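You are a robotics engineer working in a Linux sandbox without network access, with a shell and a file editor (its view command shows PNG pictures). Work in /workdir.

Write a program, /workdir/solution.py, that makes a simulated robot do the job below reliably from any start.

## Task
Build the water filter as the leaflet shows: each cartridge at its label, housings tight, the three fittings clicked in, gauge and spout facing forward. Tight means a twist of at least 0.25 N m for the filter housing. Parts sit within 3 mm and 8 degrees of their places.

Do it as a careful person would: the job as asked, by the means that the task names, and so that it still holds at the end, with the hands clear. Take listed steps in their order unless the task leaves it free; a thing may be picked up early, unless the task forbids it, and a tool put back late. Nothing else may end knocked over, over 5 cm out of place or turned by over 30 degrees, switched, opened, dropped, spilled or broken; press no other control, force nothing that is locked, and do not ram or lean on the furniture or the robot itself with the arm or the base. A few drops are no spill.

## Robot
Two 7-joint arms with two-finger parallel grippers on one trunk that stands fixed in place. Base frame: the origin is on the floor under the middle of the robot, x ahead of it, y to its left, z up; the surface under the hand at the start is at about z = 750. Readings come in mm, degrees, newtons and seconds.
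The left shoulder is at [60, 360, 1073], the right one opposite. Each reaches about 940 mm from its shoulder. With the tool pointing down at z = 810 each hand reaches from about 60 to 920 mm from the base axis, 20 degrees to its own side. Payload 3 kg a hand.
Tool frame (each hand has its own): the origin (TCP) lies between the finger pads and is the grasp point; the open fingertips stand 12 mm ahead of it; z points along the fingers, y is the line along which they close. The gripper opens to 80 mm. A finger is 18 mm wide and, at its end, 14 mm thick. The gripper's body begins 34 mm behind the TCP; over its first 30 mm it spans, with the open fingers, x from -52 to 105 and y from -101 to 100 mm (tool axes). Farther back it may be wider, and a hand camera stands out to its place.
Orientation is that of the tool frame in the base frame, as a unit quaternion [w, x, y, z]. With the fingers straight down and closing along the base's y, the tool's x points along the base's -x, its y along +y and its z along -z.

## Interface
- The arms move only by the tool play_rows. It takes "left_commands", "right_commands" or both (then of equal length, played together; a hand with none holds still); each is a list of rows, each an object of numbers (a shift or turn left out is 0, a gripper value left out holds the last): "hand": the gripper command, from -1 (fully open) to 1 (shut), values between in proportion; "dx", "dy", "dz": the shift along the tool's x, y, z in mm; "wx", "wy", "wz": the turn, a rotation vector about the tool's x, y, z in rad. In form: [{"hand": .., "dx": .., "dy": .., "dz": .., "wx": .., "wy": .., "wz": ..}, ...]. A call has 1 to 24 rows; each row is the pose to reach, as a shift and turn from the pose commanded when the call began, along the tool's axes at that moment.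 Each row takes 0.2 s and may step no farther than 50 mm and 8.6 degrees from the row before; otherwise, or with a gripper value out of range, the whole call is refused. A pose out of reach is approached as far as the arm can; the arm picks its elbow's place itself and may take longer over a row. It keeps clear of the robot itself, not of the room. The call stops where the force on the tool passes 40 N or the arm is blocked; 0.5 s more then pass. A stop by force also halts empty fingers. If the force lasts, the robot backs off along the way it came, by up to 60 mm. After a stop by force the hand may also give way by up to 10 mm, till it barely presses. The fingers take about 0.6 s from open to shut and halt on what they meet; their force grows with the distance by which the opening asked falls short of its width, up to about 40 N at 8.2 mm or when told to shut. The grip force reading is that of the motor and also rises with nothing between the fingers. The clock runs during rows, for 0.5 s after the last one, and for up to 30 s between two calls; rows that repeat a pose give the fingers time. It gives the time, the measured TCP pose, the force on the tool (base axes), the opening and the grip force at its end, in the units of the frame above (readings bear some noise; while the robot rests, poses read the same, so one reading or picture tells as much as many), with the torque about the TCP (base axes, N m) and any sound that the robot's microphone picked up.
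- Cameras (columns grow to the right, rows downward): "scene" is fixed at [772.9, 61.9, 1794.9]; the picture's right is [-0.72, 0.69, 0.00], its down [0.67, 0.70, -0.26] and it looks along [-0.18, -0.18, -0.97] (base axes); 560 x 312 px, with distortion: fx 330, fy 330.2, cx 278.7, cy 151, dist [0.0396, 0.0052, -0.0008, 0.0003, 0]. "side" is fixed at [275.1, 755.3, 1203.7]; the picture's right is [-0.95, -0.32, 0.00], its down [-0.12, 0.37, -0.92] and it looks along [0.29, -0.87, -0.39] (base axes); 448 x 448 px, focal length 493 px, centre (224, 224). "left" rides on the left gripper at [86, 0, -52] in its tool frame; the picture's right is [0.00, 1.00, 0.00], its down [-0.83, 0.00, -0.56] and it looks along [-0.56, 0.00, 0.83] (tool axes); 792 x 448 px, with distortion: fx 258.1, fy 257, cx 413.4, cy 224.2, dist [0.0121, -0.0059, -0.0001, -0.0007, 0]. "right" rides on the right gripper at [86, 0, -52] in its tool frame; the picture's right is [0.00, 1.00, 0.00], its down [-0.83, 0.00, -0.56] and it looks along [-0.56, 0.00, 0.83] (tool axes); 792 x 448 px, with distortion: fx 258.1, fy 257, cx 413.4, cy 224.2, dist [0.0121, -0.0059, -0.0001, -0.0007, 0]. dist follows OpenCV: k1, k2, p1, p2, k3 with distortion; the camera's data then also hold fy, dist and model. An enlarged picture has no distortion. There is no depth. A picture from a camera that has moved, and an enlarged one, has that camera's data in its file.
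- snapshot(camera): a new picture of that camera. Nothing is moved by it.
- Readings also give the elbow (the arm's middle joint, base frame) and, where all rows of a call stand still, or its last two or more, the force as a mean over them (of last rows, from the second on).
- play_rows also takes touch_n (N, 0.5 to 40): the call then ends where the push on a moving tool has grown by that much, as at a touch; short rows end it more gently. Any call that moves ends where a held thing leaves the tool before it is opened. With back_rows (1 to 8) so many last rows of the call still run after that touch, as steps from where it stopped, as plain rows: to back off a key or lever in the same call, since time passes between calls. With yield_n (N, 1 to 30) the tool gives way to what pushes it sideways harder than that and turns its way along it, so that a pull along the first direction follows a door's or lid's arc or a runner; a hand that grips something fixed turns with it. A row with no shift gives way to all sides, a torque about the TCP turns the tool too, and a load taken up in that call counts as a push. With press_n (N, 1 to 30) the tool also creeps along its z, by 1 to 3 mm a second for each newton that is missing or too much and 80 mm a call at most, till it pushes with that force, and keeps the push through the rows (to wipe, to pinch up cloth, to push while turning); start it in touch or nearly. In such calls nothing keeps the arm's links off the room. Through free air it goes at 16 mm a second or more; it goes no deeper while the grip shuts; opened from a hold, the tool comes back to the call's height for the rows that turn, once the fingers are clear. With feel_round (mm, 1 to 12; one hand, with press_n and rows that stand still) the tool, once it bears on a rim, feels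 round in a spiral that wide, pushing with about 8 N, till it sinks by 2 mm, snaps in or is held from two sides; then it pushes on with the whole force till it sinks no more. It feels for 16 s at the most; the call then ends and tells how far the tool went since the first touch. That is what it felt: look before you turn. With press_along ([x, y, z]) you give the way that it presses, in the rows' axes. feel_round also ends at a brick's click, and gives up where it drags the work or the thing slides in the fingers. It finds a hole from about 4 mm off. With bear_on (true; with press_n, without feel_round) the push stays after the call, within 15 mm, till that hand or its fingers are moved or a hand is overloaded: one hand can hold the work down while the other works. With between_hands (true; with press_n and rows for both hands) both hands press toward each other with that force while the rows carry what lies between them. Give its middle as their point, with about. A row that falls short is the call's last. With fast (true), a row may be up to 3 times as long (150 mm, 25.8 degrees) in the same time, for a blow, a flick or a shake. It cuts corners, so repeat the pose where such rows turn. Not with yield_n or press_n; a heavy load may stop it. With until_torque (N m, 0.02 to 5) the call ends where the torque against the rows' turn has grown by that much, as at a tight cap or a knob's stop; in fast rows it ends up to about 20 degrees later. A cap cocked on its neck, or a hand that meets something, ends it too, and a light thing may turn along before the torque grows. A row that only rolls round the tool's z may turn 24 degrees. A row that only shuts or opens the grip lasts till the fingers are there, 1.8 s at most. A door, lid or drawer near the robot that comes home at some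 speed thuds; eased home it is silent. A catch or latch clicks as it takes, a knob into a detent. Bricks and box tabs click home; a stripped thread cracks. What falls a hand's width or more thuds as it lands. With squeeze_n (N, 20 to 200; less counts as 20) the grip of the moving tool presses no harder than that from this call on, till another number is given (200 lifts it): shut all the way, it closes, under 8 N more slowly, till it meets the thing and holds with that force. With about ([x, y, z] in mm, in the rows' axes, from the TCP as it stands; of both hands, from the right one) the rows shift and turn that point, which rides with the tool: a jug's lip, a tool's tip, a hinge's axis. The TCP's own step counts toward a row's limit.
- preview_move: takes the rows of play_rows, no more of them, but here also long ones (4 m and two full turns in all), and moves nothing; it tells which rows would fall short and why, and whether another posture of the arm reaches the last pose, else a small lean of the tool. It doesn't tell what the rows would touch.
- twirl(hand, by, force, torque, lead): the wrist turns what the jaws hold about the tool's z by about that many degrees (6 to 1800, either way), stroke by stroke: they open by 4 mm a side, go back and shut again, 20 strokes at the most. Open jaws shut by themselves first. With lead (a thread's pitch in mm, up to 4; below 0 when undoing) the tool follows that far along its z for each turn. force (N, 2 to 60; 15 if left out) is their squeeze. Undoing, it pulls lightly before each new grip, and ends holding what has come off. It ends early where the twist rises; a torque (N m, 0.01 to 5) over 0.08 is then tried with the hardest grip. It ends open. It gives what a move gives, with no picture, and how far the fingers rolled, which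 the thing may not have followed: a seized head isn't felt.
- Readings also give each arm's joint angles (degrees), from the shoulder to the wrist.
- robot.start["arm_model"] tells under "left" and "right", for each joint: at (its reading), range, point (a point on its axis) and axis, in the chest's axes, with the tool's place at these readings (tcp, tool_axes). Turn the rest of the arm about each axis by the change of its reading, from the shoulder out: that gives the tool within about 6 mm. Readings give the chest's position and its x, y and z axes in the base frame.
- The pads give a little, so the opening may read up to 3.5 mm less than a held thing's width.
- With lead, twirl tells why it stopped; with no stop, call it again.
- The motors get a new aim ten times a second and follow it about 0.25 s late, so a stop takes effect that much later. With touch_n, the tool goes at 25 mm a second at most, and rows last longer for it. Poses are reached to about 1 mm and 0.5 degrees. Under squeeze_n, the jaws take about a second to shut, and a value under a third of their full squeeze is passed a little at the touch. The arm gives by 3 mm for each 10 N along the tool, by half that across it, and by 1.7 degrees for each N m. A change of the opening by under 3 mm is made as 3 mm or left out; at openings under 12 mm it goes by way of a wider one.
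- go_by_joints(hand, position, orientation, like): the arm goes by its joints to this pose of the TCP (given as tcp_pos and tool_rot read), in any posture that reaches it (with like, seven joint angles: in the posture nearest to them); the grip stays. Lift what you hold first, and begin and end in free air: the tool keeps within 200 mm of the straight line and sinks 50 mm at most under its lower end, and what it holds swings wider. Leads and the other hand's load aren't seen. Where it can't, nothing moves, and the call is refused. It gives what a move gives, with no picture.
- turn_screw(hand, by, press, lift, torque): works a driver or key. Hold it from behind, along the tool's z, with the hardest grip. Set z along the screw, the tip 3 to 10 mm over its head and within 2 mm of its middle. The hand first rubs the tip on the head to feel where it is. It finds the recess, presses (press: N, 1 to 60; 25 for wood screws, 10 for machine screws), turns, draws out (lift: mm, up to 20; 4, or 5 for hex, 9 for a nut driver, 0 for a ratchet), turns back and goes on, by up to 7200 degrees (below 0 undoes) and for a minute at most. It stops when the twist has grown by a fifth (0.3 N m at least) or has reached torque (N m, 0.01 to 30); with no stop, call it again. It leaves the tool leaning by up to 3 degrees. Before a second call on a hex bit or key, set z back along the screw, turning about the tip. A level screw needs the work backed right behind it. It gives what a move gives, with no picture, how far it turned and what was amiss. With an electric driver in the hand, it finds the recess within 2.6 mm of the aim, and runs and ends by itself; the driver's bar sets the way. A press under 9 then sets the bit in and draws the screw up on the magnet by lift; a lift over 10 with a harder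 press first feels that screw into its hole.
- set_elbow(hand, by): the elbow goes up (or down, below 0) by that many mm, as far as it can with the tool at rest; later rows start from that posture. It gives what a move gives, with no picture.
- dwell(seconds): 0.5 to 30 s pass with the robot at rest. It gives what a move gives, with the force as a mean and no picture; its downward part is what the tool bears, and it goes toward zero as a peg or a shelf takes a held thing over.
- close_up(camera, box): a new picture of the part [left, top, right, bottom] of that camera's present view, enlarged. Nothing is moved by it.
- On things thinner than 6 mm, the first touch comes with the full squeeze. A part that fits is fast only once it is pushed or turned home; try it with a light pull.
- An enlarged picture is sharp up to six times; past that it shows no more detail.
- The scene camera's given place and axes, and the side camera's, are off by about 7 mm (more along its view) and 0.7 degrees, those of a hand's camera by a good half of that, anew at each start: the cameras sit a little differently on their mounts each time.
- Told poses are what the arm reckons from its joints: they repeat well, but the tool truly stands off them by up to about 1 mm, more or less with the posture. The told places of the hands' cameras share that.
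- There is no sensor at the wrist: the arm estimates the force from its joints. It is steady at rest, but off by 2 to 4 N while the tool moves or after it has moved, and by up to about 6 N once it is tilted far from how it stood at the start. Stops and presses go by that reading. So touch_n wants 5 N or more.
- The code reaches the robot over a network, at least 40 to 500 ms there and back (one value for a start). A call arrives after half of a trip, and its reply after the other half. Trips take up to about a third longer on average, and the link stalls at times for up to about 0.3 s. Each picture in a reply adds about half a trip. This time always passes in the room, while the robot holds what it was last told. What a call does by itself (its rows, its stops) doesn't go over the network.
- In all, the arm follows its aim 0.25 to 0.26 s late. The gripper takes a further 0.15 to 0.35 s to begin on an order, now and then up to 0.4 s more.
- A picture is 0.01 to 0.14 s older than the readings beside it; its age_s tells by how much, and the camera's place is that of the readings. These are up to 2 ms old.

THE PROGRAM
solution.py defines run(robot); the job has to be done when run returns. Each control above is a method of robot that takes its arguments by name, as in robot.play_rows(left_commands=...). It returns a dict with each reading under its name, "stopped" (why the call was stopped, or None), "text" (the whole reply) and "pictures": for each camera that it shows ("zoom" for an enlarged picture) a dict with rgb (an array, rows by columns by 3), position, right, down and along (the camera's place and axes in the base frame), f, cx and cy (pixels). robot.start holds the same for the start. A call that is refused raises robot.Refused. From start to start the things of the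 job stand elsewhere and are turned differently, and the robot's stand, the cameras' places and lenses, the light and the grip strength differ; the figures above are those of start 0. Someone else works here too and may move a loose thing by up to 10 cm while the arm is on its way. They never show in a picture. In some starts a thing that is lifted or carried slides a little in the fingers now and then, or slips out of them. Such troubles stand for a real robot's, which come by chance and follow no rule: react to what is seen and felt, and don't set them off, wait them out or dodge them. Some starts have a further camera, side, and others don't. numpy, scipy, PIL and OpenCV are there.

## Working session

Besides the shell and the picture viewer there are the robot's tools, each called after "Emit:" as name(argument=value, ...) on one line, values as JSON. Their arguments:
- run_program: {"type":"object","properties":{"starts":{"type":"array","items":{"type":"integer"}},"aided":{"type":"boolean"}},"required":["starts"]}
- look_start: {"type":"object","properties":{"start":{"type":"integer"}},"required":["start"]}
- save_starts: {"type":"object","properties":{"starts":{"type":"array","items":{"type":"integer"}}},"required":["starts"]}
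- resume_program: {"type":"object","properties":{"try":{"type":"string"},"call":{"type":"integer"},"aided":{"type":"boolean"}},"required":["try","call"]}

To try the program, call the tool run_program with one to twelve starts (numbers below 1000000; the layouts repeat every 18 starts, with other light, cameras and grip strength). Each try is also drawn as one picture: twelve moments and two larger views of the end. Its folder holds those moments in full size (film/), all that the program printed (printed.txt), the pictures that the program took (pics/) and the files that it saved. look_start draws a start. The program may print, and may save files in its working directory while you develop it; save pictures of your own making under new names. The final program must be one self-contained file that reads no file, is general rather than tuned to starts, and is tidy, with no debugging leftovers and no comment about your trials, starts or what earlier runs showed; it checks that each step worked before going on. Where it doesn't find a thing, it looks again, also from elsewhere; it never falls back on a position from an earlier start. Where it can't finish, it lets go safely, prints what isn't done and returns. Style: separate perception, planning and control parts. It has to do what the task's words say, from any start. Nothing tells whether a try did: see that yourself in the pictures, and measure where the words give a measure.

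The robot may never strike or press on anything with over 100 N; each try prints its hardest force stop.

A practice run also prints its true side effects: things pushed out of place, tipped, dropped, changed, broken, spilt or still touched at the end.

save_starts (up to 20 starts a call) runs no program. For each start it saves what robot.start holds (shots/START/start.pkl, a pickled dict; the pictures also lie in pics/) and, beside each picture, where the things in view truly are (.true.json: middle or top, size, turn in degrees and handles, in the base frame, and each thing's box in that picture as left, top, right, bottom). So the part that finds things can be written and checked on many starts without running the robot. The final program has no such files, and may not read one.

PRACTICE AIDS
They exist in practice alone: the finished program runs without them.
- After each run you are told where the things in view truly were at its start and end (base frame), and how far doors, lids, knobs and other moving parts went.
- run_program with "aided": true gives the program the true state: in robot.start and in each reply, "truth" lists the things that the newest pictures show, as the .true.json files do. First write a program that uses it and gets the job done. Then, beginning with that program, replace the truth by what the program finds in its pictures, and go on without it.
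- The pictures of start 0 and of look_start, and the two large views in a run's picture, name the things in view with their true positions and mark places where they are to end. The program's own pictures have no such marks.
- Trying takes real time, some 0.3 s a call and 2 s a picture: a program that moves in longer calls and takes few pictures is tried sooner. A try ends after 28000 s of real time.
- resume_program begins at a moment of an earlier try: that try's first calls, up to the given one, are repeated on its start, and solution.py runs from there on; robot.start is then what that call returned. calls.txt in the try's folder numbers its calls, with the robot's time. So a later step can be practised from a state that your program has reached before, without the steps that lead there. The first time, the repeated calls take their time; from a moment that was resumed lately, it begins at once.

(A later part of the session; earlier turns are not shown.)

```bash
cd /workdir; cat src/30_edges.py src/32_find.py
```

```text
# ======================================================================================
# Perception
# ======================================================================================

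Match = namedtuple("Match", "pose score")


class View:
    """A picture without distortion, as log colours, with the pose of its camera."""

    def __init__(self, picture, tool, mount_error=SAME, blockers=()):
        rgb, self.focal = picture["rgb"], picture["f"]
        self.centre = np.array([picture["cx"], picture["cy"]]) - 0.5
        if picture.get("dist") is not None:
            ideal = np.array([[self.focal, 0, self.centre[0]], [0, self.focal, self.centre[1]], Z])
            lens = ideal.copy()
            lens[1, 1] = picture.get("fy", self.focal)
            rgb = cv2.undistort(rgb, lens, np.asarray(picture["dist"], float), None, ideal)
        rgb = rgb.astype(np.float32) + 1
        sparse = np.log(rgb[::6, ::6]).reshape(-1, 3)
        grey = np.median(sparse - sparse.mean(1, keepdims=True), 0) + np.median(sparse)
        self.tones = {0: np.log(rgb * np.exp(-grey).astype(np.float32) + 0.12)}
        self.size = np.array(rgb.shape[1::-1])
        axes = np.array([picture["right"], picture["down"], picture["along"]]).T
        told = shift(picture["position"])
        told[:3, :3] = Rotation.from_matrix(axes).as_matrix()
        self.tool, self.mount, self.blockers = tool, inverse(tool) @ told, list(blockers)
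        self.remount(mount_error)

    def remount(self, mount_error):
        self.camera = self.tool @ mount_error @ self.mount
        self.eye = place(self.camera)

    def project(self, points):
        """The pixels of points, and the picture's scale there in pixels per mm."""
        local = (points - self.eye) @ self.camera[:3, :3]
        scale = self.focal / np.maximum(local[..., 2], 10)
        return local[..., :2] * scale[..., None] + self.centre, scale

    def shows(self, pixels, border=4):
        return ((pixels > border) & (pixels < self.size - 1 - border)).all(-1)

    def tone(self, pixels, blur):
        level = 1.5 ** round(math.log(max(blur, 0.7), 1.5))
        if level not in self.tones:
            self.tones[level] = cv2.GaussianBlur(self.tones[0], (0, 0), level)
        return cv2.remap(self.tones[level], pixels.astype(np.float32), None, cv2.INTER_LINEAR,
                         borderMode=cv2.BORDER_REPLICATE)

    def normals(self, edges):
        """Pixels, scales and inward normals of edges in this picture."""
        pixels, scale = self.project(edges.points)
        along = unit(self.project(edges.points + 0.1 * edges.tangents)[0] - pixels)
        normal = along[:, ::-1] * (1, -1)
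        inward = self.project(edges.points + 0.1 * edges.inwards)[0] - pixels
        return pixels, scale, normal * np.sign((normal * inward).sum(1, keepdims=True))


def contrast(shape, inside, outside, beyond, keys):
    """How much the colours across edges look as their keys expect.

    Chrome is full of edges, so its outline is the last one before a calm ground.
    """
    stands_out = 5 * norm(inside - outside, axis=-1)
    if shape.chrome:
        stands_out /= 1 + (norm(outside - beyond, axis=-1) / 0.15) ** 2
    return np.where(keys.any(-1), dot(inside - outside, keys), stands_out)


def support(shape, pose, views, gap, offsets=np.zeros((1, 3)), blockers=(), stride=1):
    """For each offset of the pose, how well (-1 to 1) the edges are borne out within gap mm."""
    total, count = np.zeros(len(offsets)), np.zeros(len(offsets))
    for view in views:
        edges = shape.edges(pose, view.eye, [*blockers, *view.blockers])
        edges = Edges(*(column[::stride] for column in edges))
        if not len(edges.points):
            continue
        _, scale, normal = view.normals(edges)
        pixels = view.project(edges.points + offsets[:, None])[0]
        step = np.maximum(gap * scale, 1.3)
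        across, blur = normal * step[:, None], 0.45 * np.median(step)
        tones = [view.tone(pixels + k * across, blur) for k in (1, -1, -3)]
        shown = view.shows(pixels)
        total += (np.tanh(contrast(shape, *tones, edges.keys)) * shown).sum(1)
        count += shown.sum(1)
    return total / np.maximum(count, 25 / stride)


def scan(shape, poses, offsets, views, gap, blockers=(), stride=1):
    """Each pose at its best offset, the best first."""
    found = []
    for pose in poses:
        scores = support(shape, pose, views, gap, offsets, blockers, stride)
        found.append(Match(shift(offsets[scores.argmax()]) @ pose, scores.max()))
    return sorted(found, key=lambda match: -match.score)


def edge_equations(shape, pose, view, reach, pivot, blockers=()):
    """Seek each edge within about reach mm: rows @ twist = misses, with their weights."""
    edges = shape.edges(pose, view.eye, [*blockers, *view.blockers])
    pixels, scale, normal = view.normals(edges)
    shown = view.shows(pixels)
    if not shown.any():
        return np.zeros((0, 6)), np.zeros(0), np.zeros(0)
    points, keys, pixels, scale, normal = (
        a[shown] for a in (edges.points, edges.keys, pixels, scale, normal))
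    spread = max(reach * np.median(scale), 1.0)
    pitch = max(spread / 5, 1.0)
    span, ground = int(2.5 * spread / pitch) + 4, max(3, round(1.3 * np.median(scale) / pitch))
    ticks = np.arange(-span - ground, span + 1) * pitch
    line = pixels[:, None] + ticks[:, None] * normal[:, None]
    aside = (normal[:, ::-1] * (1, -1) * np.maximum(0.7 * scale, 1)[:, None])[:, None]
    profile = sum(view.tone(line + k * aside, pitch) for k in (-1, 0, 1)) / 3
    response = contrast(shape, profile[:, ground + 4:], profile[:, ground:-4], profile[:, :-ground - 4], keys[:, None])
    before, here, after = response[:, :-2], response[:, 1:-1], response[:, 2:]
    peak = (here >= before) & (here > after) & (here > 0)
    where = ticks[ground + 3:-3] + peak * pitch * (before - after) / np.minimum(2 * (before + after) - 4 * here, -1e-6)
    merit = peak * np.tanh(np.maximum(here, 0)) ** 1.5 * np.exp(-0.5 * (where / spread) ** 2)
    best = np.arange(len(points)), merit.argmax(1)
    depthwise = ((pixels - view.centre) * normal).sum(1) / view.focal
    pull = np.c_[normal, -depthwise] @ view.camera[:3, :3].T
    weights = merit[best] / (merit[best] + 0.15) / (0.25 ** 2 + (0.5 / scale) ** 2)
    return np.c_[pull, np.cross(points - pivot, pull)], where[best] / scale, weights


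def robust_solution(rows, misses, weights, firmness, drift, reach):
    """Least squares that discount outliers, with a prior of this firmness on step + drift."""
    step = np.zeros(rows.shape[1])
    for _ in range(4):
        kept = weights / (1 + ((misses - rows @ step) / (0.7 * reach)) ** 2)
        step = np.linalg.solve(rows.T @ (rows * kept[:, None]) + firmness,
                               rows.T @ (misses * kept) - firmness @ drift)
    return step


def leeway(millimetres, degrees, frame=SAME):
    """The firmness of a pose that is known to so many mm and degrees along the frame's axes."""
    sigma = np.r_[np.broadcast_to(millimetres, 3), np.radians(np.broadcast_to(degrees, 3))]
    axes = np.kron(np.eye(2), frame[:3, :3])
    return axes @ np.diag(1 / sigma ** 2) @ axes.T


def refine(shape, pose, views, firmness, pivot, reaches, blockers=(), anchor=None):
    """Fit the shape to the pictures, starting at pose and held loosely to anchor."""
    anchor = pose if anchor is None else anchor
    pivot = carry(anchor, pivot)
    for reach in reaches:
        found = [edge_equations(shape, pose, view, reach, pivot, blockers) for view in views]
        rows, misses, weights = map(np.concatenate, zip(*found))
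        drift = untwist(pose @ inverse(anchor), pivot)
        pose = twist(robust_solution(rows, misses, weights, firmness, drift, reach), pivot) @ pose
    return Match(pose, support(shape, pose, views, 0.8, blockers=blockers)[0])


def twist_map(frame, pivot):
    """The matrix that turns a twist about a frame's origin, in its axes, into one about pivot."""
    axes = frame[:3, :3]
    return np.block([[axes, np.cross(axes.T, pivot - place(frame)).T], [np.zeros((3, 3)), axes]])


def calibrate(groups, base):
    """The error of a hand camera's mount and the base's pose, from pictures of the base.

    Within a group only the hand rolls, so its pictures share the arm's small error of place.
    """
    views = [(index, view) for index, group in enumerate(groups) for view in group]
    seen = []
    for _, view in views:
        rough = base
        for reach, step in ((18, 3), (3, 1.5)):
            rough = scan(ROUGH_BASE, [rough], lattice(*[spaced(-reach, reach, step)] * 3), [view], step, stride=2)[0].pose
        seen.append(refine(BASE, rough, [view], leeway(4, 1), 0 * Z, (2, 2, 1.4, 1, 0.7)).pose)
    pivot, state = place(base), np.zeros(12 + 6 * len(groups))
    firmness = np.diag(np.concatenate([
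        np.diag(leeway((30, 30, 0.5), (0.1, 0.1, 5))), np.diag(leeway(4, 0.6)),
        *[np.diag(leeway(0.4, 0.04))] * len(groups)]))
    for reach in (0.7, 0.5, 0.35, 0.35):
        equations = []
        for number, (index, view) in enumerate(views):
            rows, misses, weights = edge_equations(BASE, seen[number], view, reach, pivot)
            chain = np.zeros((6, len(state)))
            chain[:, :6] = chain[:, 12 + 6 * index:18 + 6 * index] = np.eye(6)
            chain[:, 6:12] = -twist_map(view.tool, pivot)
            misses = misses + rows @ untwist(seen[number] @ inverse(base), pivot)
            equations.append((rows @ chain, misses, weights, chain))
        rows, misses, weights, _ = (np.concatenate(column) for column in zip(*equations))
        for tolerance in (20, 3, 1, reach):
            state += robust_solution(rows, misses - rows @ state, weights, firmness, state, tolerance)
        seen = [twist(chain @ state, pivot) @ base for *_, chain in equations]
    score = np.median([support(BASE, pose, [view], 0.8)[0] for pose, (_, view) in zip(seen, views)])
    return twist(state[6:12], 0 * Z), Match(twist(state[:6], pivot) @ base, score)


def find_board(views):
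    poses = [shift(700, 0, TABLE_HEIGHT + BOARD_THICKNESS) @ turn(Z, yaw) for yaw in range(-30, 31, 3)]
    return refit_board(views, scan(BOARD, poses, patch(270, 9), views, 7, stride=2)[0].pose)


def refit_board(views, rough):
    pose = refine(BOARD, rough, views, leeway((20, 20, 0.5), (0.1, 0.1, 3)), 0 * Z, (8, 6, 4, 3, 2, 1.5, 1)).pose
    pose = at_height(level(pose), TABLE_HEIGHT + BOARD_THICKNESS)
    return Match(pose, support(BOARD, pose, views, 5)[0])


def find_base(views, board):
    poses = [board @ shift(40, 0, BASE_HEIGHT) @ turn(Z, yaw) for yaw in range(-45, 46, 3)]
    rough = scan(ROUGH_BASE, poses, patch(140, 5), views, 4, stride=3)[0].pose
    pose = refine(ROUGH_BASE, rough, views, leeway((10, 10, 1), (0.1, 0.1, 3)), 0 * Z, (3, 2, 1.5)).pose
    pose = at_height(level(pose), rough[2, 3])
    return Match(pose, support(ROUGH_BASE, pose, views, 2.5)[0])


def read_labels(views, base):
    """The cartridge that each seat's label asks for."""
    tones = []
    for label in LABELS:
        spots = [view.project(carry(base, label + patch(3, 3)))[0] for view in views]
        tones.append(np.median([view.tone(spot[None], 1)[0].mean(0)
                                for view, spot in zip(views, spots) if view.shows(spot).all()], 0))
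    green = max(range(3), key=lambda seat: tones[seat] @ GREEN)
    black = max({0, 1, 2} - {green}, key=lambda seat: tones[seat] @ DARK)
    return [MINERAL if seat == green else CARBON if seat == black else SEDIMENT for seat in range(3)]


@dataclass
class Bench:
    """Where the board and the base lie."""
    board: np.ndarray
    base: np.ndarray

    def surface(self, points):
        """The height of the top that lies under each point."""
        def over(frame, half):
            return (np.abs(carry(inverse(frame), points)[..., :2]) < half).all(-1)

        return (TABLE_HEIGHT + BOARD_THICKNESS * over(self.board, (170, 350))
                + BASE_HEIGHT * over(self.base @ shift(-15, 0, 0), (58, 160)))

    def solids(self, parts):
        return ([solid.at(self.board) for solid in FURNITURE] + [solid.at(self.base) for solid in BASE_SOLIDS]
                + [solid for part in parts for solid in part.solids])

    def blockers(self, parts):
        """The round things that may hide a part."""
        return ([solid.at(self.base) for solid in BASE.solids]
                + [Rod(spot, spot + 13 * Z, 11).at(self.board) for spot in HOLDERS.values()]
                + [solid for part in parts if not part.kind.shape.clear for solid in part.solids])

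    def has_room_for(self, part):
        """Whether a part would lie in front of the leaflet, whose pictures look like parts."""
        _, aside, ahead = carry(inverse(self.board @ LEAFLET), part.outline).T
        return (ahead[np.abs(aside) < 212] > -8).all()

    def resting(self, kind, rest, point, yaw):
        """The pose of a part in this rest, with its middle over the point."""
        over = point - carry(turn(Z, yaw) @ rest, kind.middle)
        return shift(over[0], over[1], self.surface(point)) @ turn(Z, yaw) @ rest

    def levelled(self, kind, pose):
        """The resting pose that comes nearest to a pose."""
        options = []
        for rest in kind.rests:
            axis = 2 if abs(rest[2, 2]) < 0.5 else 0
            yaw = heading(pose[:3, axis]) - heading(rest[:3, axis])
            options.append(self.resting(kind, rest, carry(pose, kind.middle), yaw))
        return min(options, key=lambda other: apart(kind, pose, other))


def apart(kind, a, b):
    """How far two poses of a part differ, in mm."""
    marks = kind.middle + kind.size / 2 * np.array([Z, -Z] if kind.round else [Z, -Z, X])
    return norm(carry(a, marks) - carry(b, marks), axis=1).max()


def colour_peaks(kind, views, bench, height, count):
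    """The places at this height over the tops that have the part's colour, the best first."""
    xs, ys = np.arange(-190, 331, 4), np.arange(-440, 401, 4)
    points = carry(bench.board, lattice(xs, ys, [0])).reshape(len(xs), len(ys), 3)
    points[..., 2] = bench.surface(points) + height
    total, weight = np.zeros((2, len(xs), len(ys)))
    for view in views:
        pixels, scale = view.project(points)
        shown = view.shows(pixels) * scale
        colour = (view.tone(pixels, 1.5) @ kind.key).astype(np.float32)
        if kind is RINGS:
            hoop = (np.abs(norm(patch(32, 4), axis=1) - 26) < 3).reshape(17, 17)
            colour = cv2.filter2D(colour, -1, hoop / hoop.sum())
        total += shown * np.tanh(0.6 * (colour - cv2.GaussianBlur(colour, (0, 0), 14)))
        weight += shown
    merit = cv2.GaussianBlur(total / (weight + 0.2), (0, 0), 3 if kind.size > 70 else 1)
    merit[np.ix_(xs > 190, ys < -20)] = 0  # the leaflet pictures the same parts
    peaks = []
    while len(peaks) < count and merit.max() > 0.08:
        best = points[np.unravel_index(merit.argmax(), merit.shape)]
        merit[norm(points - best, axis=-1) < 30] = 0
        peaks.append(best)
    return peaks


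def guesses(kind, rest, spot, bench, views, blockers):
    """The likeliest poses of a part in one rest with its coloured spot near this one."""
    step = 10 if kind.size > 70 else 15
    yaws = [0] if kind.round and rest[2, 2] > 0.5 else range(0, 180 if kind in CARTRIDGES else 360, step)
    poses = [bench.resting(kind, rest, spot + carry(turn(Z, yaw) @ rest, kind.middle)
                           - carry(turn(Z, yaw) @ rest, kind.spot), yaw) for yaw in yaws]
    offsets, gap = (patch(20, 4), 3.5) if kind.size > 70 else (patch(9, 3), 2.2)
    nearest = sorted(views, key=lambda view: norm(view.eye - spot))[:3]
    return scan(kind.shape, poses, offsets, nearest, gap, blockers, stride=2)[:2]


def collar_first(pose, views):
    """A housing's pose, turned end for end if its far end is the bluer one."""
    hoop, lead = circle(36), 0
    for view in views:
        near = hoop[dot(hoop, unit(carry(inverse(pose), view.eye) * (1, 1, 0))) > 0.3]
        bands = view.project(carry(pose, [27.5 * near + z * Z for z in (2, 6, 10, 93, 89, 85)]))[0]
        if view.shows(bands).mean() > 0.8:
            blueness = np.median(view.tone(bands, 1) @ PALE_BLUE, axis=1)
            side_on = norm(unit(carry(inverse(pose), view.eye) - HOUSINGS.middle)[:2])
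            lead += (blueness[:3].max() - blueness[3:].max()) * side_on ** 4
    return pose if lead >= 0 else pose @ around(HOUSINGS.middle, turn(X, 180))


def fit_part(kind, pose, views, firmness, reaches, blockers, trust=0):
    """Fit a part to the pictures, minding the poses that have nearly the same outline."""
    def fitted(start):
        return refine(kind.shape, start, views, firmness, kind.middle, reaches, blockers)

    best = fitted(pose)
    if kind is HOUSINGS and abs(pose[2, 2]) < 0.5:
        return fitted(collar_first(best.pose, views))
    if kind is GAUGE and (reverse := fitted(pose @ turn(Z, 180))).score > best.score + trust:
        return reverse
    return best


def overlap(a, b):
    """Whether two parts would fill the same room."""
    if not (a.solids and b.solids):
        return norm(a.middle - b.middle) < 30
    cores = np.vstack([np.linspace(rod.start, rod.end, 7)[1:-1] for rod in a.solids])
    radii = np.repeat([rod.radius for rod in a.solids], 5)
    return any((rod.distance(cores) < np.minimum(0.5 * radii, 5)).any() for rod in b.solids)


def find_parts(kind, views, bench, known, hints=(), doubted=()):
    """All likely parts of a kind that are not among the known ones, the best first."""
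    blockers = bench.blockers(known)
    rough = []
    for rest in kind.rests:
        if in_holder(kind, rest):
            for holder in HOLDERS.values():
                poses = [bench.board @ shift(holder) @ turn(Z, yaw) @ rest for yaw in range(0, 360, 10)]
                rough += scan(kind.shape, poses, patch(2, 2), views, 2.2, blockers)[:2]
        elif kind is not SPOUT or max(guess.score for guess in rough) < kind.shape.likely:
            for spot in colour_peaks(kind, views, bench, carry(rest, kind.spot)[2], 3 * kind.count + 4):
                rough += guesses(kind, rest, spot, bench, views, blockers)
    starts = []
    for guess in sorted(rough, key=lambda match: -match.score):
        if len(starts) < 5 * kind.count + 3 and all(apart(kind, guess.pose, other) > 7 for other in starts):
            starts.append(guess.pose)
    found = []
    for start in [*starts, *hints]:
        close = sorted(views, key=lambda view: norm(view.eye - place(start)))[:3]
        pose = fit_part(kind, start, close, leeway((8, 8, 1), (1, 1, 10)), (4, 3, 2, 1.5, 1), blockers).pose
        doubt = 0.2 * any(other.kind is kind and apart(kind, pose, other.pose) < 10 for other in doubted)
        found.append(Part(kind, pose, support(kind.shape, pose, close, 1.5, blockers=blockers)[0] - doubt))
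    parts = []
    for part in sorted(found, key=lambda part: -part.score):
        crowded = any(overlap(part, other) or overlap(other, part) for other in known + parts)
        if part.score > kind.shape.likely and bench.has_room_for(part) and not crowded:
            parts.append(part)
    return parts


def look_closely(part, views, bench, blockers):
    """The pose of a loose part that lies within some mm of where it is believed to be."""
    kind, rested = part.kind, bench.levelled(part.kind, part.pose)
    yaws = [0] if kind.round and part.upright else (0, -6, 6, -12, 12)
    poses = [around(carry(rested, kind.middle), turn(Z, yaw)) @ rested for yaw in yaws]
    rough = scan(kind.shape, poses, patch(10, 2), views, 1.6, blockers)[0].pose
    best = fit_part(kind, rough, views, leeway((5, 5, 0.15), (0.3, 0.3, 8)), (2, 1.5, 1, 0.7, 0.5), blockers, 0.05)
    for start in (best.pose, scan(kind.shape, [part.pose], patch(10, 2), views, 1.6, blockers)[0].pose):
        askew = refine(kind.shape, start, views, leeway((5, 5, 1), 6), kind.middle,
                       (3, 2, 1.5, 1, 0.7, 0.5), blockers)
        if askew.score > best.score + 0.07:
            best = askew
    return Part(kind, *best)


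def assembly(goals):
    """The base with the parts that are built in; rings may lie off centre and are left out."""
    shape = Shape().add(BASE, SAME)
    for goal in goals:
        if goal.state == DONE and goal.kind not in (RINGS, SPOUT):
            shape.add(goal.kind.shape, goal.pose(SAME, goal.home))
    return shape


def locate(shape, pose, pivot, view, blockers, yaw_leeway):
    """The pose of a thing that stands level within a centimetre of where it is believed to be."""
    rough = scan(shape, [pose], patch(10.5, 1.5), [view], 1.2, blockers)[0].pose
    return refine(shape, rough, [view], leeway((3, 3, 0.15), (0.05, 0.05, yaw_leeway)), pivot,
                  (1.5, 1, 0.7, 0.5, 0.4), blockers)


def likeliest(shape, fits, view, blockers=()):
    """The fit that the most edges bear out; the first is the expected one and gets a head start."""
    counts = [view.shows(view.project(shape.edges(fit.pose, view.eye, [*blockers, *view.blockers]).points)[0]).sum()
              for fit in fits]
    merits = [fit.score * count / max(*counts, 1) for fit, count in zip(fits, counts)]
    merits[0] += 0.05
    return fits[np.argmax(merits)]


def look_at_held(kind, hold, first_tool, view):
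    """A held part's pose in the tool frame.

    The camera lies in the plane in which a part can move between the pads, and tells little about
    that.  So a stiff part counts as unmoved, unless it has plainly slid down since it was picked up.
    """
    tool, limp = view.tool, kind is RINGS
    downs = unit(-np.array([first_tool[2, :3], tool[2, :3]]) * (1, 0, 1))
    slides = lattice(spaced(0, 12, 1.5), spaced(-6, 15, 1.5)) @ downs @ tool[:3, :3].T
    swings = [tool @ turn(Y, angle) @ hold for angle in ((0, -8, 8, -16, 16) if limp else (0,))]
    firmness = leeway((1, 0.25, 1), (0.6, 2, 1), tool) if limp else leeway(0.4, 0.3)
    starts = [tool @ hold] + [rough.pose for rough in scan(kind.shape, swings, slides, [view], 1.3)[:3]]
    best = likeliest(kind.shape, [refine(kind.shape, start, [view], firmness, place(inverse(hold)),
                                         (1.5, 1, 0.7, 0.5, 0.4)) for start in starts], view)
    moved = limp or apart(kind, best.pose, tool @ hold) > 4
    return Match(inverse(tool) @ best.pose if moved else hold, best.score)


def look_at_seated(kind, home, view, blockers):
    """The pose of a part that should be at home, but may have stuck higher up or askew."""
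    leans = [SAME] + [turn(axis, 10) for axis in circle(8)]
    rough = scan(kind.shape, [home @ lean for lean in leans], np.outer(spaced(0, 18, 1.5), Z), [view], 1.3, blockers)
    fits = [refine(kind.shape, start, [view], leeway((1.5, 1.5, 1), 3), kind.middle, (2, 1.5, 1, 0.7, 0.5), blockers)
            for start in (home, rough[0].pose)]
    return likeliest(kind.shape, fits, view, blockers)


@dataclass
class World:
    """What is believed about the bench, the goals and the loose parts."""
    bench: Bench
    steps: list
    loose: list = field(default_factory=list)
    doubted: list = field(default_factory=list)  # parts that a closer look did not bear out

    @property
    def goals(self):
        return [goal for step in self.steps for goal in step]

    def due(self):
        """The unfinished goals of the first step that has any."""
        unfinished = ([goal for goal in step if goal.state != DONE] for step in self.steps)
        return next(filter(None, unfinished), [])

    def parts(self, but=None):
        """All parts that are not in a hand, but for one part or that of one goal."""
        return ([part for part in self.loose if part is not but]
                + [goal.part(self.bench.base) for goal in self.goals if goal.state != OPEN and goal is not but])

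    def blockers(self, but=None):
        return self.bench.blockers(self.parts(but))

    def in_the_way(self, goal):
        """The loose parts that lie over a goal's seat."""
        seat = carry(self.bench.base, goal.spot)
        return [part for part in self.loose
                if norm((part.outline - seat)[:, :2], axis=1).min() < (15 if goal.kind.stem else 26)]

    def take_stock(self, views):
        """Find the board, the base and every loose part anew."""
        bench, before = self.bench, self.loose
        board, base = refit_board(views, bench.board), find_base(views, bench.board)
        if board.score > BOARD.likely:
            bench.board = board.pose
        if base.score > BASE.likely and any(np.greater(gap(base.pose, bench.base), (4, 1.5))):
            bench.base = base.pose
        self.loose = []
        for kind in KINDS:
            wanted = sum(goal.kind is kind and goal.state == OPEN for goal in self.goals)
            hints = [part.pose for part in before if part.kind is kind]
            hints += [goal.pose(bench.base, height) for goal in self.due() if goal.kind is kind and goal.state == OPEN
                      for height in {goal.home, goal.landing, goal.entry}]
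            if wanted:
                self.loose += find_parts(kind, views, bench, self.parts(), hints, self.doubted)[:wanted]
        # A ring that lies round a spigot only needs pressing down.
        for goal, part in itertools.product(self.steps[0], list(self.loose)):
            if goal.state == OPEN and part.kind is RINGS and norm(goal.part(bench.base).middle - part.middle) < 20:
                goal.state = PLACED
                self.loose.remove(part)
```

```bash
cd /workdir; cat src/20_shapes.py; cat dev/wrap.py dev/build.py dev/pv.py dev/sl.sh
```

```text
# ======================================================================================
# The kit: what its parts look like, how they rest and where they are held
# ======================================================================================

# A key weighs log(red, green, blue) so that it is higher inside an edge than outside.
RED, ORANGE, BRASS = np.array([(2, -2, 0), (1.6, 0, -1.6), (1, 1, -2)])
BLUE, GREEN, PALE_BLUE, BEIGE = np.array([(-2.3, 0, 2.3), (-1.6, 3.2, -1.6), (-10, 0, 10), (8, 4, -12)])
DARK, LIGHT, ANY = np.array([(-1.5, -1.5, -1.5), (1.5, 1.5, 1.5), (0, 0, 0)])

Edges = namedtuple("Edges", "points tangents inwards keys")


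class Shape:
    """The edges that a rigid thing shows, drawn in its own frame."""

    def __init__(self, clear=False, chrome=False):
        self.clear, self.chrome = clear, chrome
        self.likely = 0.2 if clear else 0.3  # the least score that it gets where it really is
        self.fixed = np.zeros((0, 6, 3))  # point, tangent, inward, key, two face normals
        self.round = np.zeros((0, 4, 3))  # axis point, tangent, radius, key
        self.solids = []

    def _add(self, pose, points, tangents, inwards, key, face, other_face):
        rows = np.stack(np.broadcast_arrays(points, tangents, inwards, key, face, other_face), 1)
        rows[:, [1, 2, 4, 5]] = rows[:, [1, 2, 4, 5]] @ pose[:3, :3].T
        rows[:, 0] = carry(pose, points)
        self.fixed = np.concatenate([self.fixed, rows])
        return self

    @staticmethod
    def _hoop(z, radius):
        out = circle(int(14 + 1.2 * radius))
        return out * radius + z * Z, np.cross(Z, out), out

    def rim(self, z, radius, key, facing, pose=SAME):
        """The end of a cylinder, where it stands out against the background."""
        points, tangents, out = self._hoop(z, radius)
        return self._add(pose, points, tangents, -out - facing * Z, key, out, facing * Z)

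    def bevel(self, z, radius, size, key):
        """The top of a cylinder with its edge bevelled."""
        for height, reach, lower in ((z - size, radius, True), (z, radius - size, False)):
            points, tangents, out = self._hoop(height, reach)
            self._add(SAME, points, tangents, -out - Z, key, unit(out + Z), out if lower else Z)
        return self

    def disc(self, z, radius, key, facing, pose=SAME):
        """A round patch or hole in an end face."""
        points, tangents, out = self._hoop(z, radius)
        return self._add(pose, points, tangents, -out, key, facing * Z, 0 * Z)

    def band(self, z, radius, key, toward, pose=SAME):
        """A change of colour round a cylinder's wall."""
        points, tangents, out = self._hoop(z, radius)
        return self._add(pose, points, tangents, toward * Z, key, out, 0 * Z)

    def rectangle(self, middle, half_x, half_y, key, step):
        for along, out, length, reach in ((X, Y, half_x, half_y), (Y, X, half_y, half_x)):
            ticks = np.linspace(-length, length, int(2 * length / step) + 2)[1:-1, None]
            for side in (out, -out):
                self._add(shift(middle), ticks * along + side * reach, along, -side, key, Z, 0 * Z)
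        return self

    def tube(self, path, radius, key):
        rows = np.broadcast_arrays(path, unit(np.gradient(path, axis=0)), radius, key)
        self.round = np.concatenate([self.round, np.stack(rows, 1)])
        return self

    def wall(self, low, high, radius, key, pose=SAME):
        heights = np.linspace(low, high, int((high - low) / 4) + 4)[1:-1, None]
        self.solids.append(Rod(low * Z, high * Z, radius).at(pose))
        return self.tube(carry(pose, heights * Z), radius, key)

    def add(self, other, pose):
        """Take in another shape that has this pose in the own frame."""
        fixed, tubes = other.fixed.copy(), other.round.copy()
        for rows, vectors in ((fixed, [1, 2, 4, 5]), (tubes, [1])):
            rows[:, 0], rows[:, vectors] = carry(pose, rows[:, 0]), rows[:, vectors] @ pose[:3, :3].T
        self.fixed, self.round = np.concatenate([self.fixed, fixed]), np.concatenate([self.round, tubes])
        self.solids += [solid.at(pose) for solid in other.solids]
        return self

    def edges(self, pose, eye, blockers=()):
        """The edges in sight of the eye when the thing has this pose."""
        local_eye = carry(inverse(pose), eye)
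        sight = unit(local_eye - self.fixed[:, 0])
        facing = np.einsum("nfk,nk->nf", self.fixed[:, 4:], sight) > 0.12
        rows = [self.fixed[facing[:, 0] ^ facing[:, 1], :4]]
        middle, tangent, radius, key = self.round.transpose(1, 0, 2)
        sight = local_eye - middle
        sight -= tangent * (sight * tangent).sum(1, keepdims=True)
        near = np.minimum(radius / (norm(sight, axis=1, keepdims=True) + 1e-9), 1)
        aside = np.cross(tangent, unit(sight)) * np.sqrt(1 - near ** 2)
        for out in (near * unit(sight) + aside, near * unit(sight) - aside):
            rows.append(np.stack([middle + radius * out, tangent, -out, key], 1)[near[:, 0] < 0.7])
        rows = np.concatenate(rows)
        for solid in () if self.clear else self.solids:
            rows = rows[~solid.hides(rows[:, 0], local_eye)]
        rows[:, :3] = rows[:, :3] @ pose[:3, :3].T
        rows[:, 0] += place(pose)
        for solid in blockers:
            rows = rows[~solid.hides(rows[:, 0], eye)]
        return Edges(*rows.transpose(1, 0, 2))


# The board's frame lies in the middle of its top; x points away from its front edge.
TABLE_HEIGHT, BOARD_THICKNESS = 750, 5
BOARD = Shape().rectangle(0 * Z, 170, 350, DARK, 14)
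RAILS = [np.array([-95, y, 0]) for y in (85, 0, -85)]
HOLDERS = {"gauge": np.array([-125, 255, 0]), "connector": np.array([-120, 175, 0]),
           "spout": np.array([-70, -235, 0])}
HOLDER = Shape().wall(0, 13, 10, ANY).disc(13, 10, LIGHT, 1).disc(13, 5.5, DARK, 1)

# The base's frame lies on its top under the middle spigot; the labels are on its -x side.
BASE_HEIGHT = 26
SEATS = [np.array([0, y, 0]) for y in (85, 0, -85)]
LABELS = [seat + (-53.8, 27.3, 0.3) for seat in SEATS]
PORTS = {"gauge": np.array([19.9, 140.2, 0]), "connector": np.array([-34.1, 140.2, 0]),
         "spout": np.array([-34.1, -140.2, 0])}


def base_shape(rough):
    shape = Shape()
    for label in LABELS:
        shape.rectangle(label, 7.2, 7.2, ANY, 2.2)
    for port in map(shift, PORTS.values()):
        shape.wall(0, 14, 9.8, DARK, port).rim(0.3, 9.9, DARK, -1, port)
        shape.rim(13.5, 10, DARK, 1, port).disc(13.4, 5, DARK, 1, port)
    if rough:
        return shape.rectangle((-15, 0, -4), 58.5, 160, LIGHT, 8)
    for seat in map(shift, SEATS):
        shape.wall(2, 13, 23.5, ANY, seat).wall(15, 27, 7, ANY, seat)
    return shape


def cartridge_shape(key):
    shape = Shape().wall(4.8, 71.6, 19.95, key)
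    for end, band, facing in ((0, 4.7, -1), (76.3, 71.7, 1)):
        shape.band(band, 20, key, -facing).disc(end, 19.85, key, facing)
        shape.disc(end - facing, 7.4, DARK, facing)
    shape.solids = [Rod(0.5 * Z, 75.5 * Z, 20)]
    return shape


def housing_shape():
    collar = 0.8 * PALE_BLUE + 0.4 * LIGHT
    shape = Shape(clear=True).wall(0, 12.3, 28.9, PALE_BLUE).wall(12.3, 94, 27.3, PALE_BLUE)
    shape.rim(0, 28.7, PALE_BLUE, -1).rim(12.3, 28.8, collar, 1).disc(12.7, 24.3, -collar, 1)
    return shape.bevel(95, 27.1, 2.3, PALE_BLUE)


def connector_shape():
    shape = Shape().wall(0, 12, 5, ORANGE).wall(12, 15, 8.5, ORANGE).wall(15, 31, 8, ORANGE)
    shape.wall(31, 46, 5.1, ORANGE).rim(0.3, 4.6, ORANGE, -1).rim(12, 8.5, ORANGE, -1)
    return shape.rim(31, 8, ORANGE, 1).rim(46, 4.4, ORANGE, 1)


def gauge_shape():
    dial = shift(0, 0, 43.5) @ turn(Y, -90)
    shape = Shape().wall(0, 12, 5, BRASS).wall(12, 16, 8.5, BRASS).wall(16, 25, 5, BRASS)
    shape.rim(0.3, 4.6, BRASS, -1).rim(12, 8.5, BRASS, -1).rim(16, 8.5, BRASS, 1)
    shape.wall(-8, 8, 19, DARK, dial).rim(-7, 18.9, DARK, -1, dial).rim(7, 18.9, DARK, 1, dial)
    return shape.disc(8.5, 17.3, LIGHT, 1, dial)


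def spout_shape():
    bends = np.array([(0, 45), (0, 60), (0, 75), (-1, 88), (-3.9, 99.2), (-10.2, 107.3), (-20.1, 112.7),
                      (-32, 114), (-44.4, 112.5), (-54, 105.5), (-57.3, 94), (-57.5, 80)])
    path = np.insert(CubicSpline(range(12), bends)(np.linspace(0, 11, 34)), 1, 0, axis=1)
    shape = Shape(chrome=True).tube(path, 5, ANY).wall(17, 43.5, 7.55, ANY).disc(43.5, 7.55, ANY, 1)
    shape.rim(78, 5, ANY, -1, shift(-57.5, 0, 0))
    shape.solids += [Rod(a, b, 5) for a, b in itertools.pairwise(path[::3])] + [Rod(0 * Z, 17 * Z, 7)]
    return shape


BASE, ROUGH_BASE = base_shape(False), base_shape(True)
RING = Shape().tube(26.3 * circle(40), 2.2, RED)
CAP = Shape().wall(0, 11, 23, BLUE).rim(0.3, 23, BLUE, -1).bevel(12.2, 23, 1.6, BLUE)



# ---- DEV WRAPPER ----
import pickle as _pk, io as _io, base64 as _b64, time as _time, traceback as _tb, zlib as _zl
np.set_printoptions(precision=2, suppress=True, linewidth=220)
_L = []; _D = [0]
_KEEP = {k.name: k for k in KINDS}
def _log(*a): _L.append('  ' * _D[0] + ' '.join(str(x) for x in a))
def _p(T):
    return f"[{T[0,3]:.1f} {T[1,3]:.1f} {T[2,3]:.1f} z{np.round(T[:3,2],3).tolist()} yaw{heading(T[:3,0]):.1f}]"
def _s(v):
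    if isinstance(v, np.ndarray) and v.shape == (4, 4): return _p(v)
    if isinstance(v, Match): return f"{_p(v.pose)} s{v.score:.2f}"
    if isinstance(v, Part): return f"{v.kind.name}{np.round(v.middle,1).tolist()} z{np.round(v.pose[:3,2],2).tolist()} yaw{heading(v.pose[:3,0]):.0f} s{v.score:.2f}"
    if isinstance(v, Move): return f"Move({_s(v.part)} {v.side} cost{v.cost:.1f} slant{v.grasp.slant} w{v.grasp.width} pick{_p(v.pick)} drop{_p(v.drop)} {'GOAL' if v.goal else 'stop'})"
    if isinstance(v, Stroke): return f"Stroke({v.side} cost{v.cost:.1f} slant{v.grasp and v.grasp.slant} sweep{v.sweep})"
    if isinstance(v, Arm): return v.side
    if isinstance(v, Goal): return f'Goal({v.kind.name} y{v.spot[1]:.0f} {v.state} {v.turned:.0f})'
    if isinstance(v, Kind): return v.name
    if isinstance(v, (float, np.floating)): return f"{v:.2f}"
    if isinstance(v, (bool, np.bool_, int, type(None))): return str(v)
    if isinstance(v, tuple) and len(v) == 2: return '(' + ', '.join(map(_s, v)) + ')'
    if isinstance(v, list) and v and isinstance(v[0], Part): return ''.join('\n' + '  ' * _D[0] + '      ' + _s(x) for x in v)
    return type(v).__name__
class _Rec:
    def __init__(s, robot):
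        s.robot, s.start, s.Refused, s.n, s.t, s.tape, s.truth, s.pics = robot, robot.start, robot.Refused, 0, 0, [], {}, 0
    def __getattr__(s, name):
        def call(**k):
            try: r = getattr(s.robot, name)(**k)
            except s.Refused as e:
                _log(f"#{s.n}+ {name} REFUSED {e}"); s.tape.append((name, k, str(e))); raise
            s.n += 1; s.t = r.get('t', s.t)
            keep = {a: b for a, b in r.items() if a != 'pictures'}
            keep['text'] = keep['text'].split('truth')[0][:1500]
            keep['pictures'] = {c: dict(p, rgb=cv2.imencode('.png', p['rgb'])[1]) for c, p in (r.get('pictures') or {}).items()}
            s.tape.append((name, k, keep))
            if r.get('truth') and r.get('pictures'): s.truth = r['truth']
            side = 'left' if 'left_commands' in k else 'right' if 'right_commands' in k else None
            if name == 'play_rows':
                rows = k[side + '_commands']; o = {a: b for a, b in k.items() if 'commands' not in a}
                last = ' '.join(f"{a}{b:.2f}" for a, b in rows[-1].items() if abs(b) > .004 or a == 'hand')
                heard = [x for x in r['text'].split('\n') if 'heard' in x or 'reach' in x or 'felt' in x or 'feel' in x]
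                _log(f"#{s.n} t{s.t:.0f} {side[0]} {len(rows)}r {last} {o or ''} -> {r[side+'_tcp_pos']} F{r[side+'_ft_force']} T{r[side+'_ft_torque']} w{r[side+'_grip_width']}", ('STOP ' + r['stopped'][:40]) if r['stopped'] else '', *[h[:200] for h in heard])
            elif r.get('pictures'):
                s.pics += 1; _log(f"#{s.n} {name} pic{s.pics} {k}")
            else: _log(f"#{s.n} t{s.t:.0f} {name} {keep['text'][:200]!r}", r.get(k.get('hand', '') + '_joint angles', ''))
            return r
        return call
def _true(part):
    name = {'cap': 'end cap'}.get(part.kind.name, part.kind.name)
    c = [t for t in _R.truth if name in t['name'] and 'centre' in t]
    if not c: return ''
    t = min(c, key=lambda t: norm(part.middle - t['centre']))
    return f" | true {t['centre']} err {part.middle - t['centre']}"
_FITS = []; _GRAB = ('look_closely', 'look_at_held', 'look_at_seated', 'locate', 'find_parts')
def _lite(v):
    if isinstance(v, View): return ('view', v._id, v.tool, v.camera, [tuple(b) for b in v.blockers])
    if isinstance(v, Kind): return ('kind', v.name)
    if isinstance(v, Part): return ('part', v.kind.name, v.pose.copy(), v.score)
    if isinstance(v, Rod): return ('rod', *v)
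    if isinstance(v, Match): return ('match', *v)
    if isinstance(v, Bench): return ('bench', v.board, v.base)
    if isinstance(v, Shape): return ('shape', v.clear, v.chrome, v.fixed.astype('f4'), v.round.astype('f4'), [tuple(b) for b in v.solids])
    if isinstance(v, (list, tuple)): return [_lite(x) for x in v]
    return v
_vinit = View.__init__
def _vinit2(s, *a, **k):
    _vinit(s, *a, **k); s._id = len(_R.tape) - 1
View.__init__ = _vinit2
def _trace(owner, name):
    f = getattr(owner, name) if owner else globals()[name]
    def g(*a, **k):
        args = a[1:] if owner else a
        _log(f"{name}({', '.join(_s(x) for x in args if not isinstance(x, (list, View, Shape, Bench, Relief)))})"); _D[0] += 1; t0 = _time.process_time()
        try: r = f(*a, **k)
        finally: _D[0] -= 1
        dt = _time.process_time() - t0
        if not owner and name in _GRAB: _FITS.append(dict(name=name, n=_R.n, args=_lite(a), result=_lite(r), truth=_R.truth))
        if r is not None or dt > 2: _log(f"  = {_s(r)}" + (_true(r) if isinstance(r, Part) else '') + (f" cpu{dt:.0f}" if dt > 2 else ''))
        return r
    if owner: setattr(owner, name, g)
    else: globals()[name] = g
class _P(_pk.Pickler):
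    def persistent_id(s, o): return o.name if isinstance(o, Kind) else None
class _U(_pk.Unpickler):
    def persistent_load(s, i): return _KEEP[i]
def _plain(v):
    if isinstance(v, (Part, Goal, Bench, World)): return ('@', type(v).__name__, id(v), {a: _plain(b) for a, b in vars(v).items()})
    if isinstance(v, (list, tuple)): return type(v)(map(_plain, v)) if type(v) in (list, tuple) else None
    if isinstance(v, dict): return {a: _plain(b) for a, b in v.items()}
    return v
def _unplain(v, memo):
    if isinstance(v, tuple) and v and isinstance(v[0], str) and v[0] == '@':
        if v[2] not in memo: memo[v[2]] = globals()[v[1]](**{a: _unplain(b, memo) for a, b in v[3].items()})
        return memo[v[2]]
    if isinstance(v, (list, tuple)): return type(v)(_unplain(x, memo) for x in v)
    if isinstance(v, dict): return {a: _unplain(b, memo) for a, b in v.items()}
    return v
_STATES = {}
def _dump(job):
    st = dict(job={a: _plain(b) for a, b in vars(job).items() if a not in ('robot', 'arms', 'planner', 'load')},
              mounts={s: (a.mount_error, a.easy_joints) for s, a in job.arms.items()}, shunned=list(job.planner.shunned))
    f = _io.BytesIO(); _P(f).dump(st); _STATES[_R.n] = f.getvalue()
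for _o, _names in ((Job, _JOB_TRACE), (None, _FN_TRACE), (World, ['take_stock']), (Planner, ['screw_stroke']), (Arm, ['push_down', 'feel_round', 'wring', 'unwind'])):
    for _n in _names:
        if hasattr(_o, _n) or _n in globals(): _trace(_o, _n)
_advance, _survey, _safe, _run = Job.advance, Job.survey, Job.make_safe, run
_SUM = []
def _advance2(job):
    _dump(job); _log(f"STATE {_R.n} t{_R.t:.0f} done {sum(g.state == DONE for g in job.world.goals)}")
    if _STOP and _STOP(job) or _R.t > _TMAX: raise KeyboardInterrupt
    return _advance(job)
def _survey2(job):
    global _RESUME
    if _R.t > _TMAX: raise KeyboardInterrupt
    if not _RESUME or job.world: return _survey(job)
    st = _U(_io.BytesIO(_zl.decompress(_b64.b64decode(_RESUME)))).load()
    vars(job).update(_unplain(st['job'], {})); job.planner.shunned = st['shunned']
    for s, m in st['mounts'].items(): job.arms[s].mount_error, job.arms[s].easy_joints = m
def _safe2(job):
    if job.world or not _RESUME: _safe(job)
Job.advance, Job.survey, Job.make_safe = _advance2, _survey2, _safe2
_print = print
def print(*a):
    _log('PRINT', *a); _print(f'#{_R.n} t{_R.t:.0f}', *a)
def run(robot):
    global _R
    _R = _Rec(robot)
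    if _RESUME:
        st = _pk.loads(_zl.decompress(_b64.b64decode(_START)))
        _R.start = dict(robot.start); _R.start['arm_model'] = st['arm_model']
        _R.start.update(robot.play_rows(left_commands=[{'dz': 0}])); _R.n = _N0 + 1
        _R.start['pictures'] = {s: robot.snapshot(camera=s)['pictures'][s] for s in SIDES}; _R.n += 2; _R.t = _R.start['t']
    try: _run(_R)
    except KeyboardInterrupt: print('dev stop')
    except Exception: print(_tb.format_exc()[-900:])
    finally:
        _print(f"calls {_R.n} pics {_R.pics} t {_R.t:.0f} cpu {_time.process_time():.0f}")
        open('log.txt', 'w').write('\n'.join(_L))
        _pk.dump(dict(start=dict(_R.start), tape=_R.tape, states=_STATES, fits=_FITS, resume=_RESUME, n0=_N0), open('tape.pkl', 'wb'))
"""build.py [final] [resume=RUN:CALL] [stop=EXPR] [quiet] [extra=FILE]"""
import sys,glob,pickle,zlib,base64
o=dict((a.split('=',1)+[''])[:2] for a in sys.argv[1:])
src=''.join(open(f).read() for f in sorted(glob.glob('/workdir/src/*.py')))
if 'final' not in o:
    res=st=None;n0=0
    if 'resume' in o:
        r,n=o['resume'].split(':');n0=int(n);T=pickle.load(open(glob.glob(f'/workdir/runs/{r}*/tape.pkl')[0],'rb'))
        n0=max(k for k in T['states'] if k<=n0);print('resume at',n0)
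        enc=lambda b:base64.b64encode(zlib.compress(b)).decode()
        res=enc(T['states'][n0]);st=enc(pickle.dumps({'arm_model':T['start']['arm_model']}))
    src+=f"\n_RESUME={res!r}\n_START={st!r}\n_N0={n0}\n_VERBOSE={'quiet' not in o}\n_STOP={'lambda job: '+o['stop'] if 'stop' in o else None}\n"
    src+=f"_TMAX={o.get('tmax',1500)}\nMOST_SETBACKS={o.get('setbacks',4)}\n"
    if 'extra' in o: src+=open(o['extra']).read()
    src+="_JOB_TRACE='find_bench calibrate overview survey sight_base choose_move in_reach aim pick_up sight_target set_down let_go carry_out press_ring tighten screw finish revisit make_safe put_back gather_ring'.split()\n"
    src+="_FN_TRACE='find_board find_base refit_board calibrate find_parts look_closely locate look_at_held look_at_seated'.split()\n"
    src+=open('/workdir/dev/wrap.py').read()
compile(src,'solution.py','exec')
open(o.get('out','/workdir/solution.py'),'w').write(src)
import sys,glob,pickle,time,types,os
import numpy as np,cv2
sys.path.insert(0,'/workdir/dev')
from mont import mont
np.set_printoptions(precision=2,suppress=True,linewidth=200)
exec(''.join(open(f).read() for f in sorted(glob.glob('/workdir/src/*.py'))))
STARTS=[18,20,21,22,23,25,28,33]
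def load(s):
    D=pickle.load(open(f'/workdir/data/{s}.pkl','rb'))
    for v in D['views']:
        T=shift(v['p']);T[:3,:3]=v['R'];v['tool']=T
    b=np.mean([t['centre'] for t in D['truth'] if 'ring' in t['name']],0)+[95,0,0]; b[2]=755
    D['board']=b
    return D
def draw(view,items,k=1):
    im=np.clip((np.exp(view.tones[0])-.12)*95,0,255).astype(np.uint8)
    if k!=1: im=cv2.resize(im,None,fx=k,fy=k,interpolation=cv2.INTER_CUBIC)
    for shape,pose in items:
        if pose is None: continue
        e=shape.edges(pose,view.eye,view.blockers)
        for u in (view.project(e.points)[0]+.5)*k-.5:
            if np.all(abs(u)<5000): cv2.circle(im,(int(u[0]*16),int(u[1]*16)),20,(255,255,0),-1,cv2.LINE_AA,4)
    return im
def show(ims,cols=3,scale=.64): mont(ims,'/workdir/pics/a.png',cols,scale,True)
def truth_of(D,kind):
    return [t for t in D['truth'] if {'cap':'end cap'}.get(kind.name,kind.name) in t['name']]
def cmp(D,part,off=0):
    t=min(truth_of(D,part.kind),key=lambda t:norm(part.middle-t['centre']))
    return t,part.middle-off-t['centre']
KN={k.name:k for k in KINDS}
_T={}
def tape(run):
    if run not in _T: _T[run]=pickle.load(open(glob.glob(f'/workdir/runs/{run}*/tape.pkl')[0],'rb'))
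    return _T[run]
def full(v,T):
    if isinstance(v,list): return [full(x,T) for x in v]
    if not isinstance(v,tuple): return v
    if v[0]=='view':
        p=list(T['tape'][v[1]][2]['pictures'].values())[0]
        w=View(dict(p,rgb=cv2.imdecode(p['rgb'],1)),v[2],SAME,[Rod(*b) for b in v[4]]);w.camera=v[3];w.eye=place(v[3]);return w
    if v[0]=='kind': return KN[v[1]]
    if v[0]=='part': return Part(KN[v[1]],*v[2:])
    if v[0]=='rod': return Rod(*v[1:])
    if v[0]=='match': return Match(*v[1:])
    if v[0]=='bench': return Bench(*v[1:])
    if v[0]=='shape':
        s=Shape(v[1],v[2]);s.fixed,s.round,s.solids=v[3].astype(float),v[4].astype(float),[Rod(*b) for b in v[5]];return s
def fits(run,name=None,ns=None):
    T=tape(run)
    for f in T['fits']:
        if (name is None or f['name'] in name) and (ns is None or f['n'] in ns):
            yield types.SimpleNamespace(name=f['name'],n=f['n'],args=full(f['args'],T),result=full(f['result'],T),truth=f['truth'],run=run)
def true_mid(f,kind,near):
    c=[t for t in f.truth if {'cap':'end cap'}.get(kind.name,kind.name) in t['name']]
    return np.array(min(c,key=lambda t:norm(near-t['centre']))['centre']) if c else np.full(3,np.nan)
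def picture(f,before=False):
    a=f.args
    if f.name=='look_closely': return draw(a[1][0],[(a[0].kind.shape,a[0].pose if before else f.result.pose)])
    if f.name=='look_at_held': return draw(a[2],[(a[0].shape,a[2].tool@(a[1] if before else f.result.pose))])
    if f.name=='look_at_seated': return draw(a[2],[(a[0].shape,a[1] if before else f.result.pose)])
    if f.name=='locate': return draw(a[3],[(a[0],a[1] if before else f.result.pose)])
#!/bin/bash
# sl.sh RUN lines [width]
sed -n $2p $(ls -d /workdir/runs/$1*)/log.txt | sed 's/^ *//; s/{.touch_n.: 8}/touch/; s/stopped in row//; s/(left hand): the force//; s/(right hand): the force//; s/{.camera.*//; s/{.press_n.*]}//' | grep -v '^park\|^sight_base\|^locate(\|in_reach\|preview\|= True\|^aim(\|^pick_up(\|^sight_target\|^choose_move\|^= Move\|^look_closely' | cut -c1-${3:-210}
```

```bash
cd /workdir; for r in runs/023_*; do echo == $r; cat $r/printed.txt | cut -c1-200; done; cat dev/lg.sh; cat dev/v.py | head -30
```

```text
== runs/023_start46
#143 t268 Setback: the carbon is not where it was.
#574 t1130 Setback: no gauge is seen where a hand can take it.
#604 t1194 Setback: no gauge is seen where a hand can take it.
#661 t1365 Setback: a part slipped out of the fingers.
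#675 t1390 Setback: no gauge is seen where a hand can take it.
#695 t1462 Setback: the gauge is not where it was.
#708 t1484 Setback: no gauge is seen where a hand can take it.
#709 t1506 Not done: gauge, spout.
calls 709 pics 149 t 1506 cpu 301
== runs/023_start49
#152 t253 Setback: no sediment is seen where a hand can take it.
#315 t555 Setback: a part slipped out of the fingers.
#628 t1152 The water filter is built.
calls 628 pics 126 t 1152 cpu 179
== runs/023_start50
#155 t288 Setback: no sediment is seen where a hand can take it.
#201 t396 Setback: the fingers did not close on the cap.
#533 t1076 Setback: no gauge is seen where a hand can take it.
#546 t1098 Setback: no gauge is seen where a hand can take it.
#656 t1355 The water filter is built.
calls 656 pics 133 t 1355 cpu 218
== runs/023_start51
#165 t326 Setback: a part slipped out of the fingers.
#631 t1324 The water filter is built.
calls 631 pics 120 t 1324 cpu 144
== runs/023_start52
#388 t817 Setback: no housing is seen where a hand can take it.
#636 t1370 The water filter is built.
calls 636 pics 122 t 1370 cpu 143
== runs/023_start53
#142 t257 Setback: a part slipped out of the fingers.
#188 t364 Setback: a part slipped out of the fingers.
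#202 t385 Setback: no sediment is seen where a hand can take it.
#214 t432 Setback: no sediment is seen where a hand can take it.
#615 t1228 The water filter is built.
calls 615 pics 126 t 1228 cpu 212
#!/bin/bash
# lg.sh RUN CALL before after [width]
f=$(ls -d /workdir/runs/$1*)/log.txt; n=$(grep -n "#$2 " $f | head -1 | cut -d: -f1)
sed -n "$((n-$3)),$((n+$4))p" $f | sed 's/^ *//; s/ T\[[^]]*\]//; s/{.touch_n.: 8}/touch/; s/stopped in row//; s/(left hand): the force//; s/(right hand): the force//; s/{.camera.*//' | grep -v '^park\|^sight_base\|^locate(' | cut -c1-${5:-200}
"""v.py RUN cols scale n[b]...  : draw fits"""
from pv import *
ims=[]
for a in sys.argv[4:]:
    run,a=a.split(':') if ':' in a else (sys.argv[1],a)
    for f in fits(run,None,[int(a.rstrip('b'))]): ims.append(picture(f,a.endswith('b')))
show(ims,int(sys.argv[2]),float(sys.argv[3]))
```

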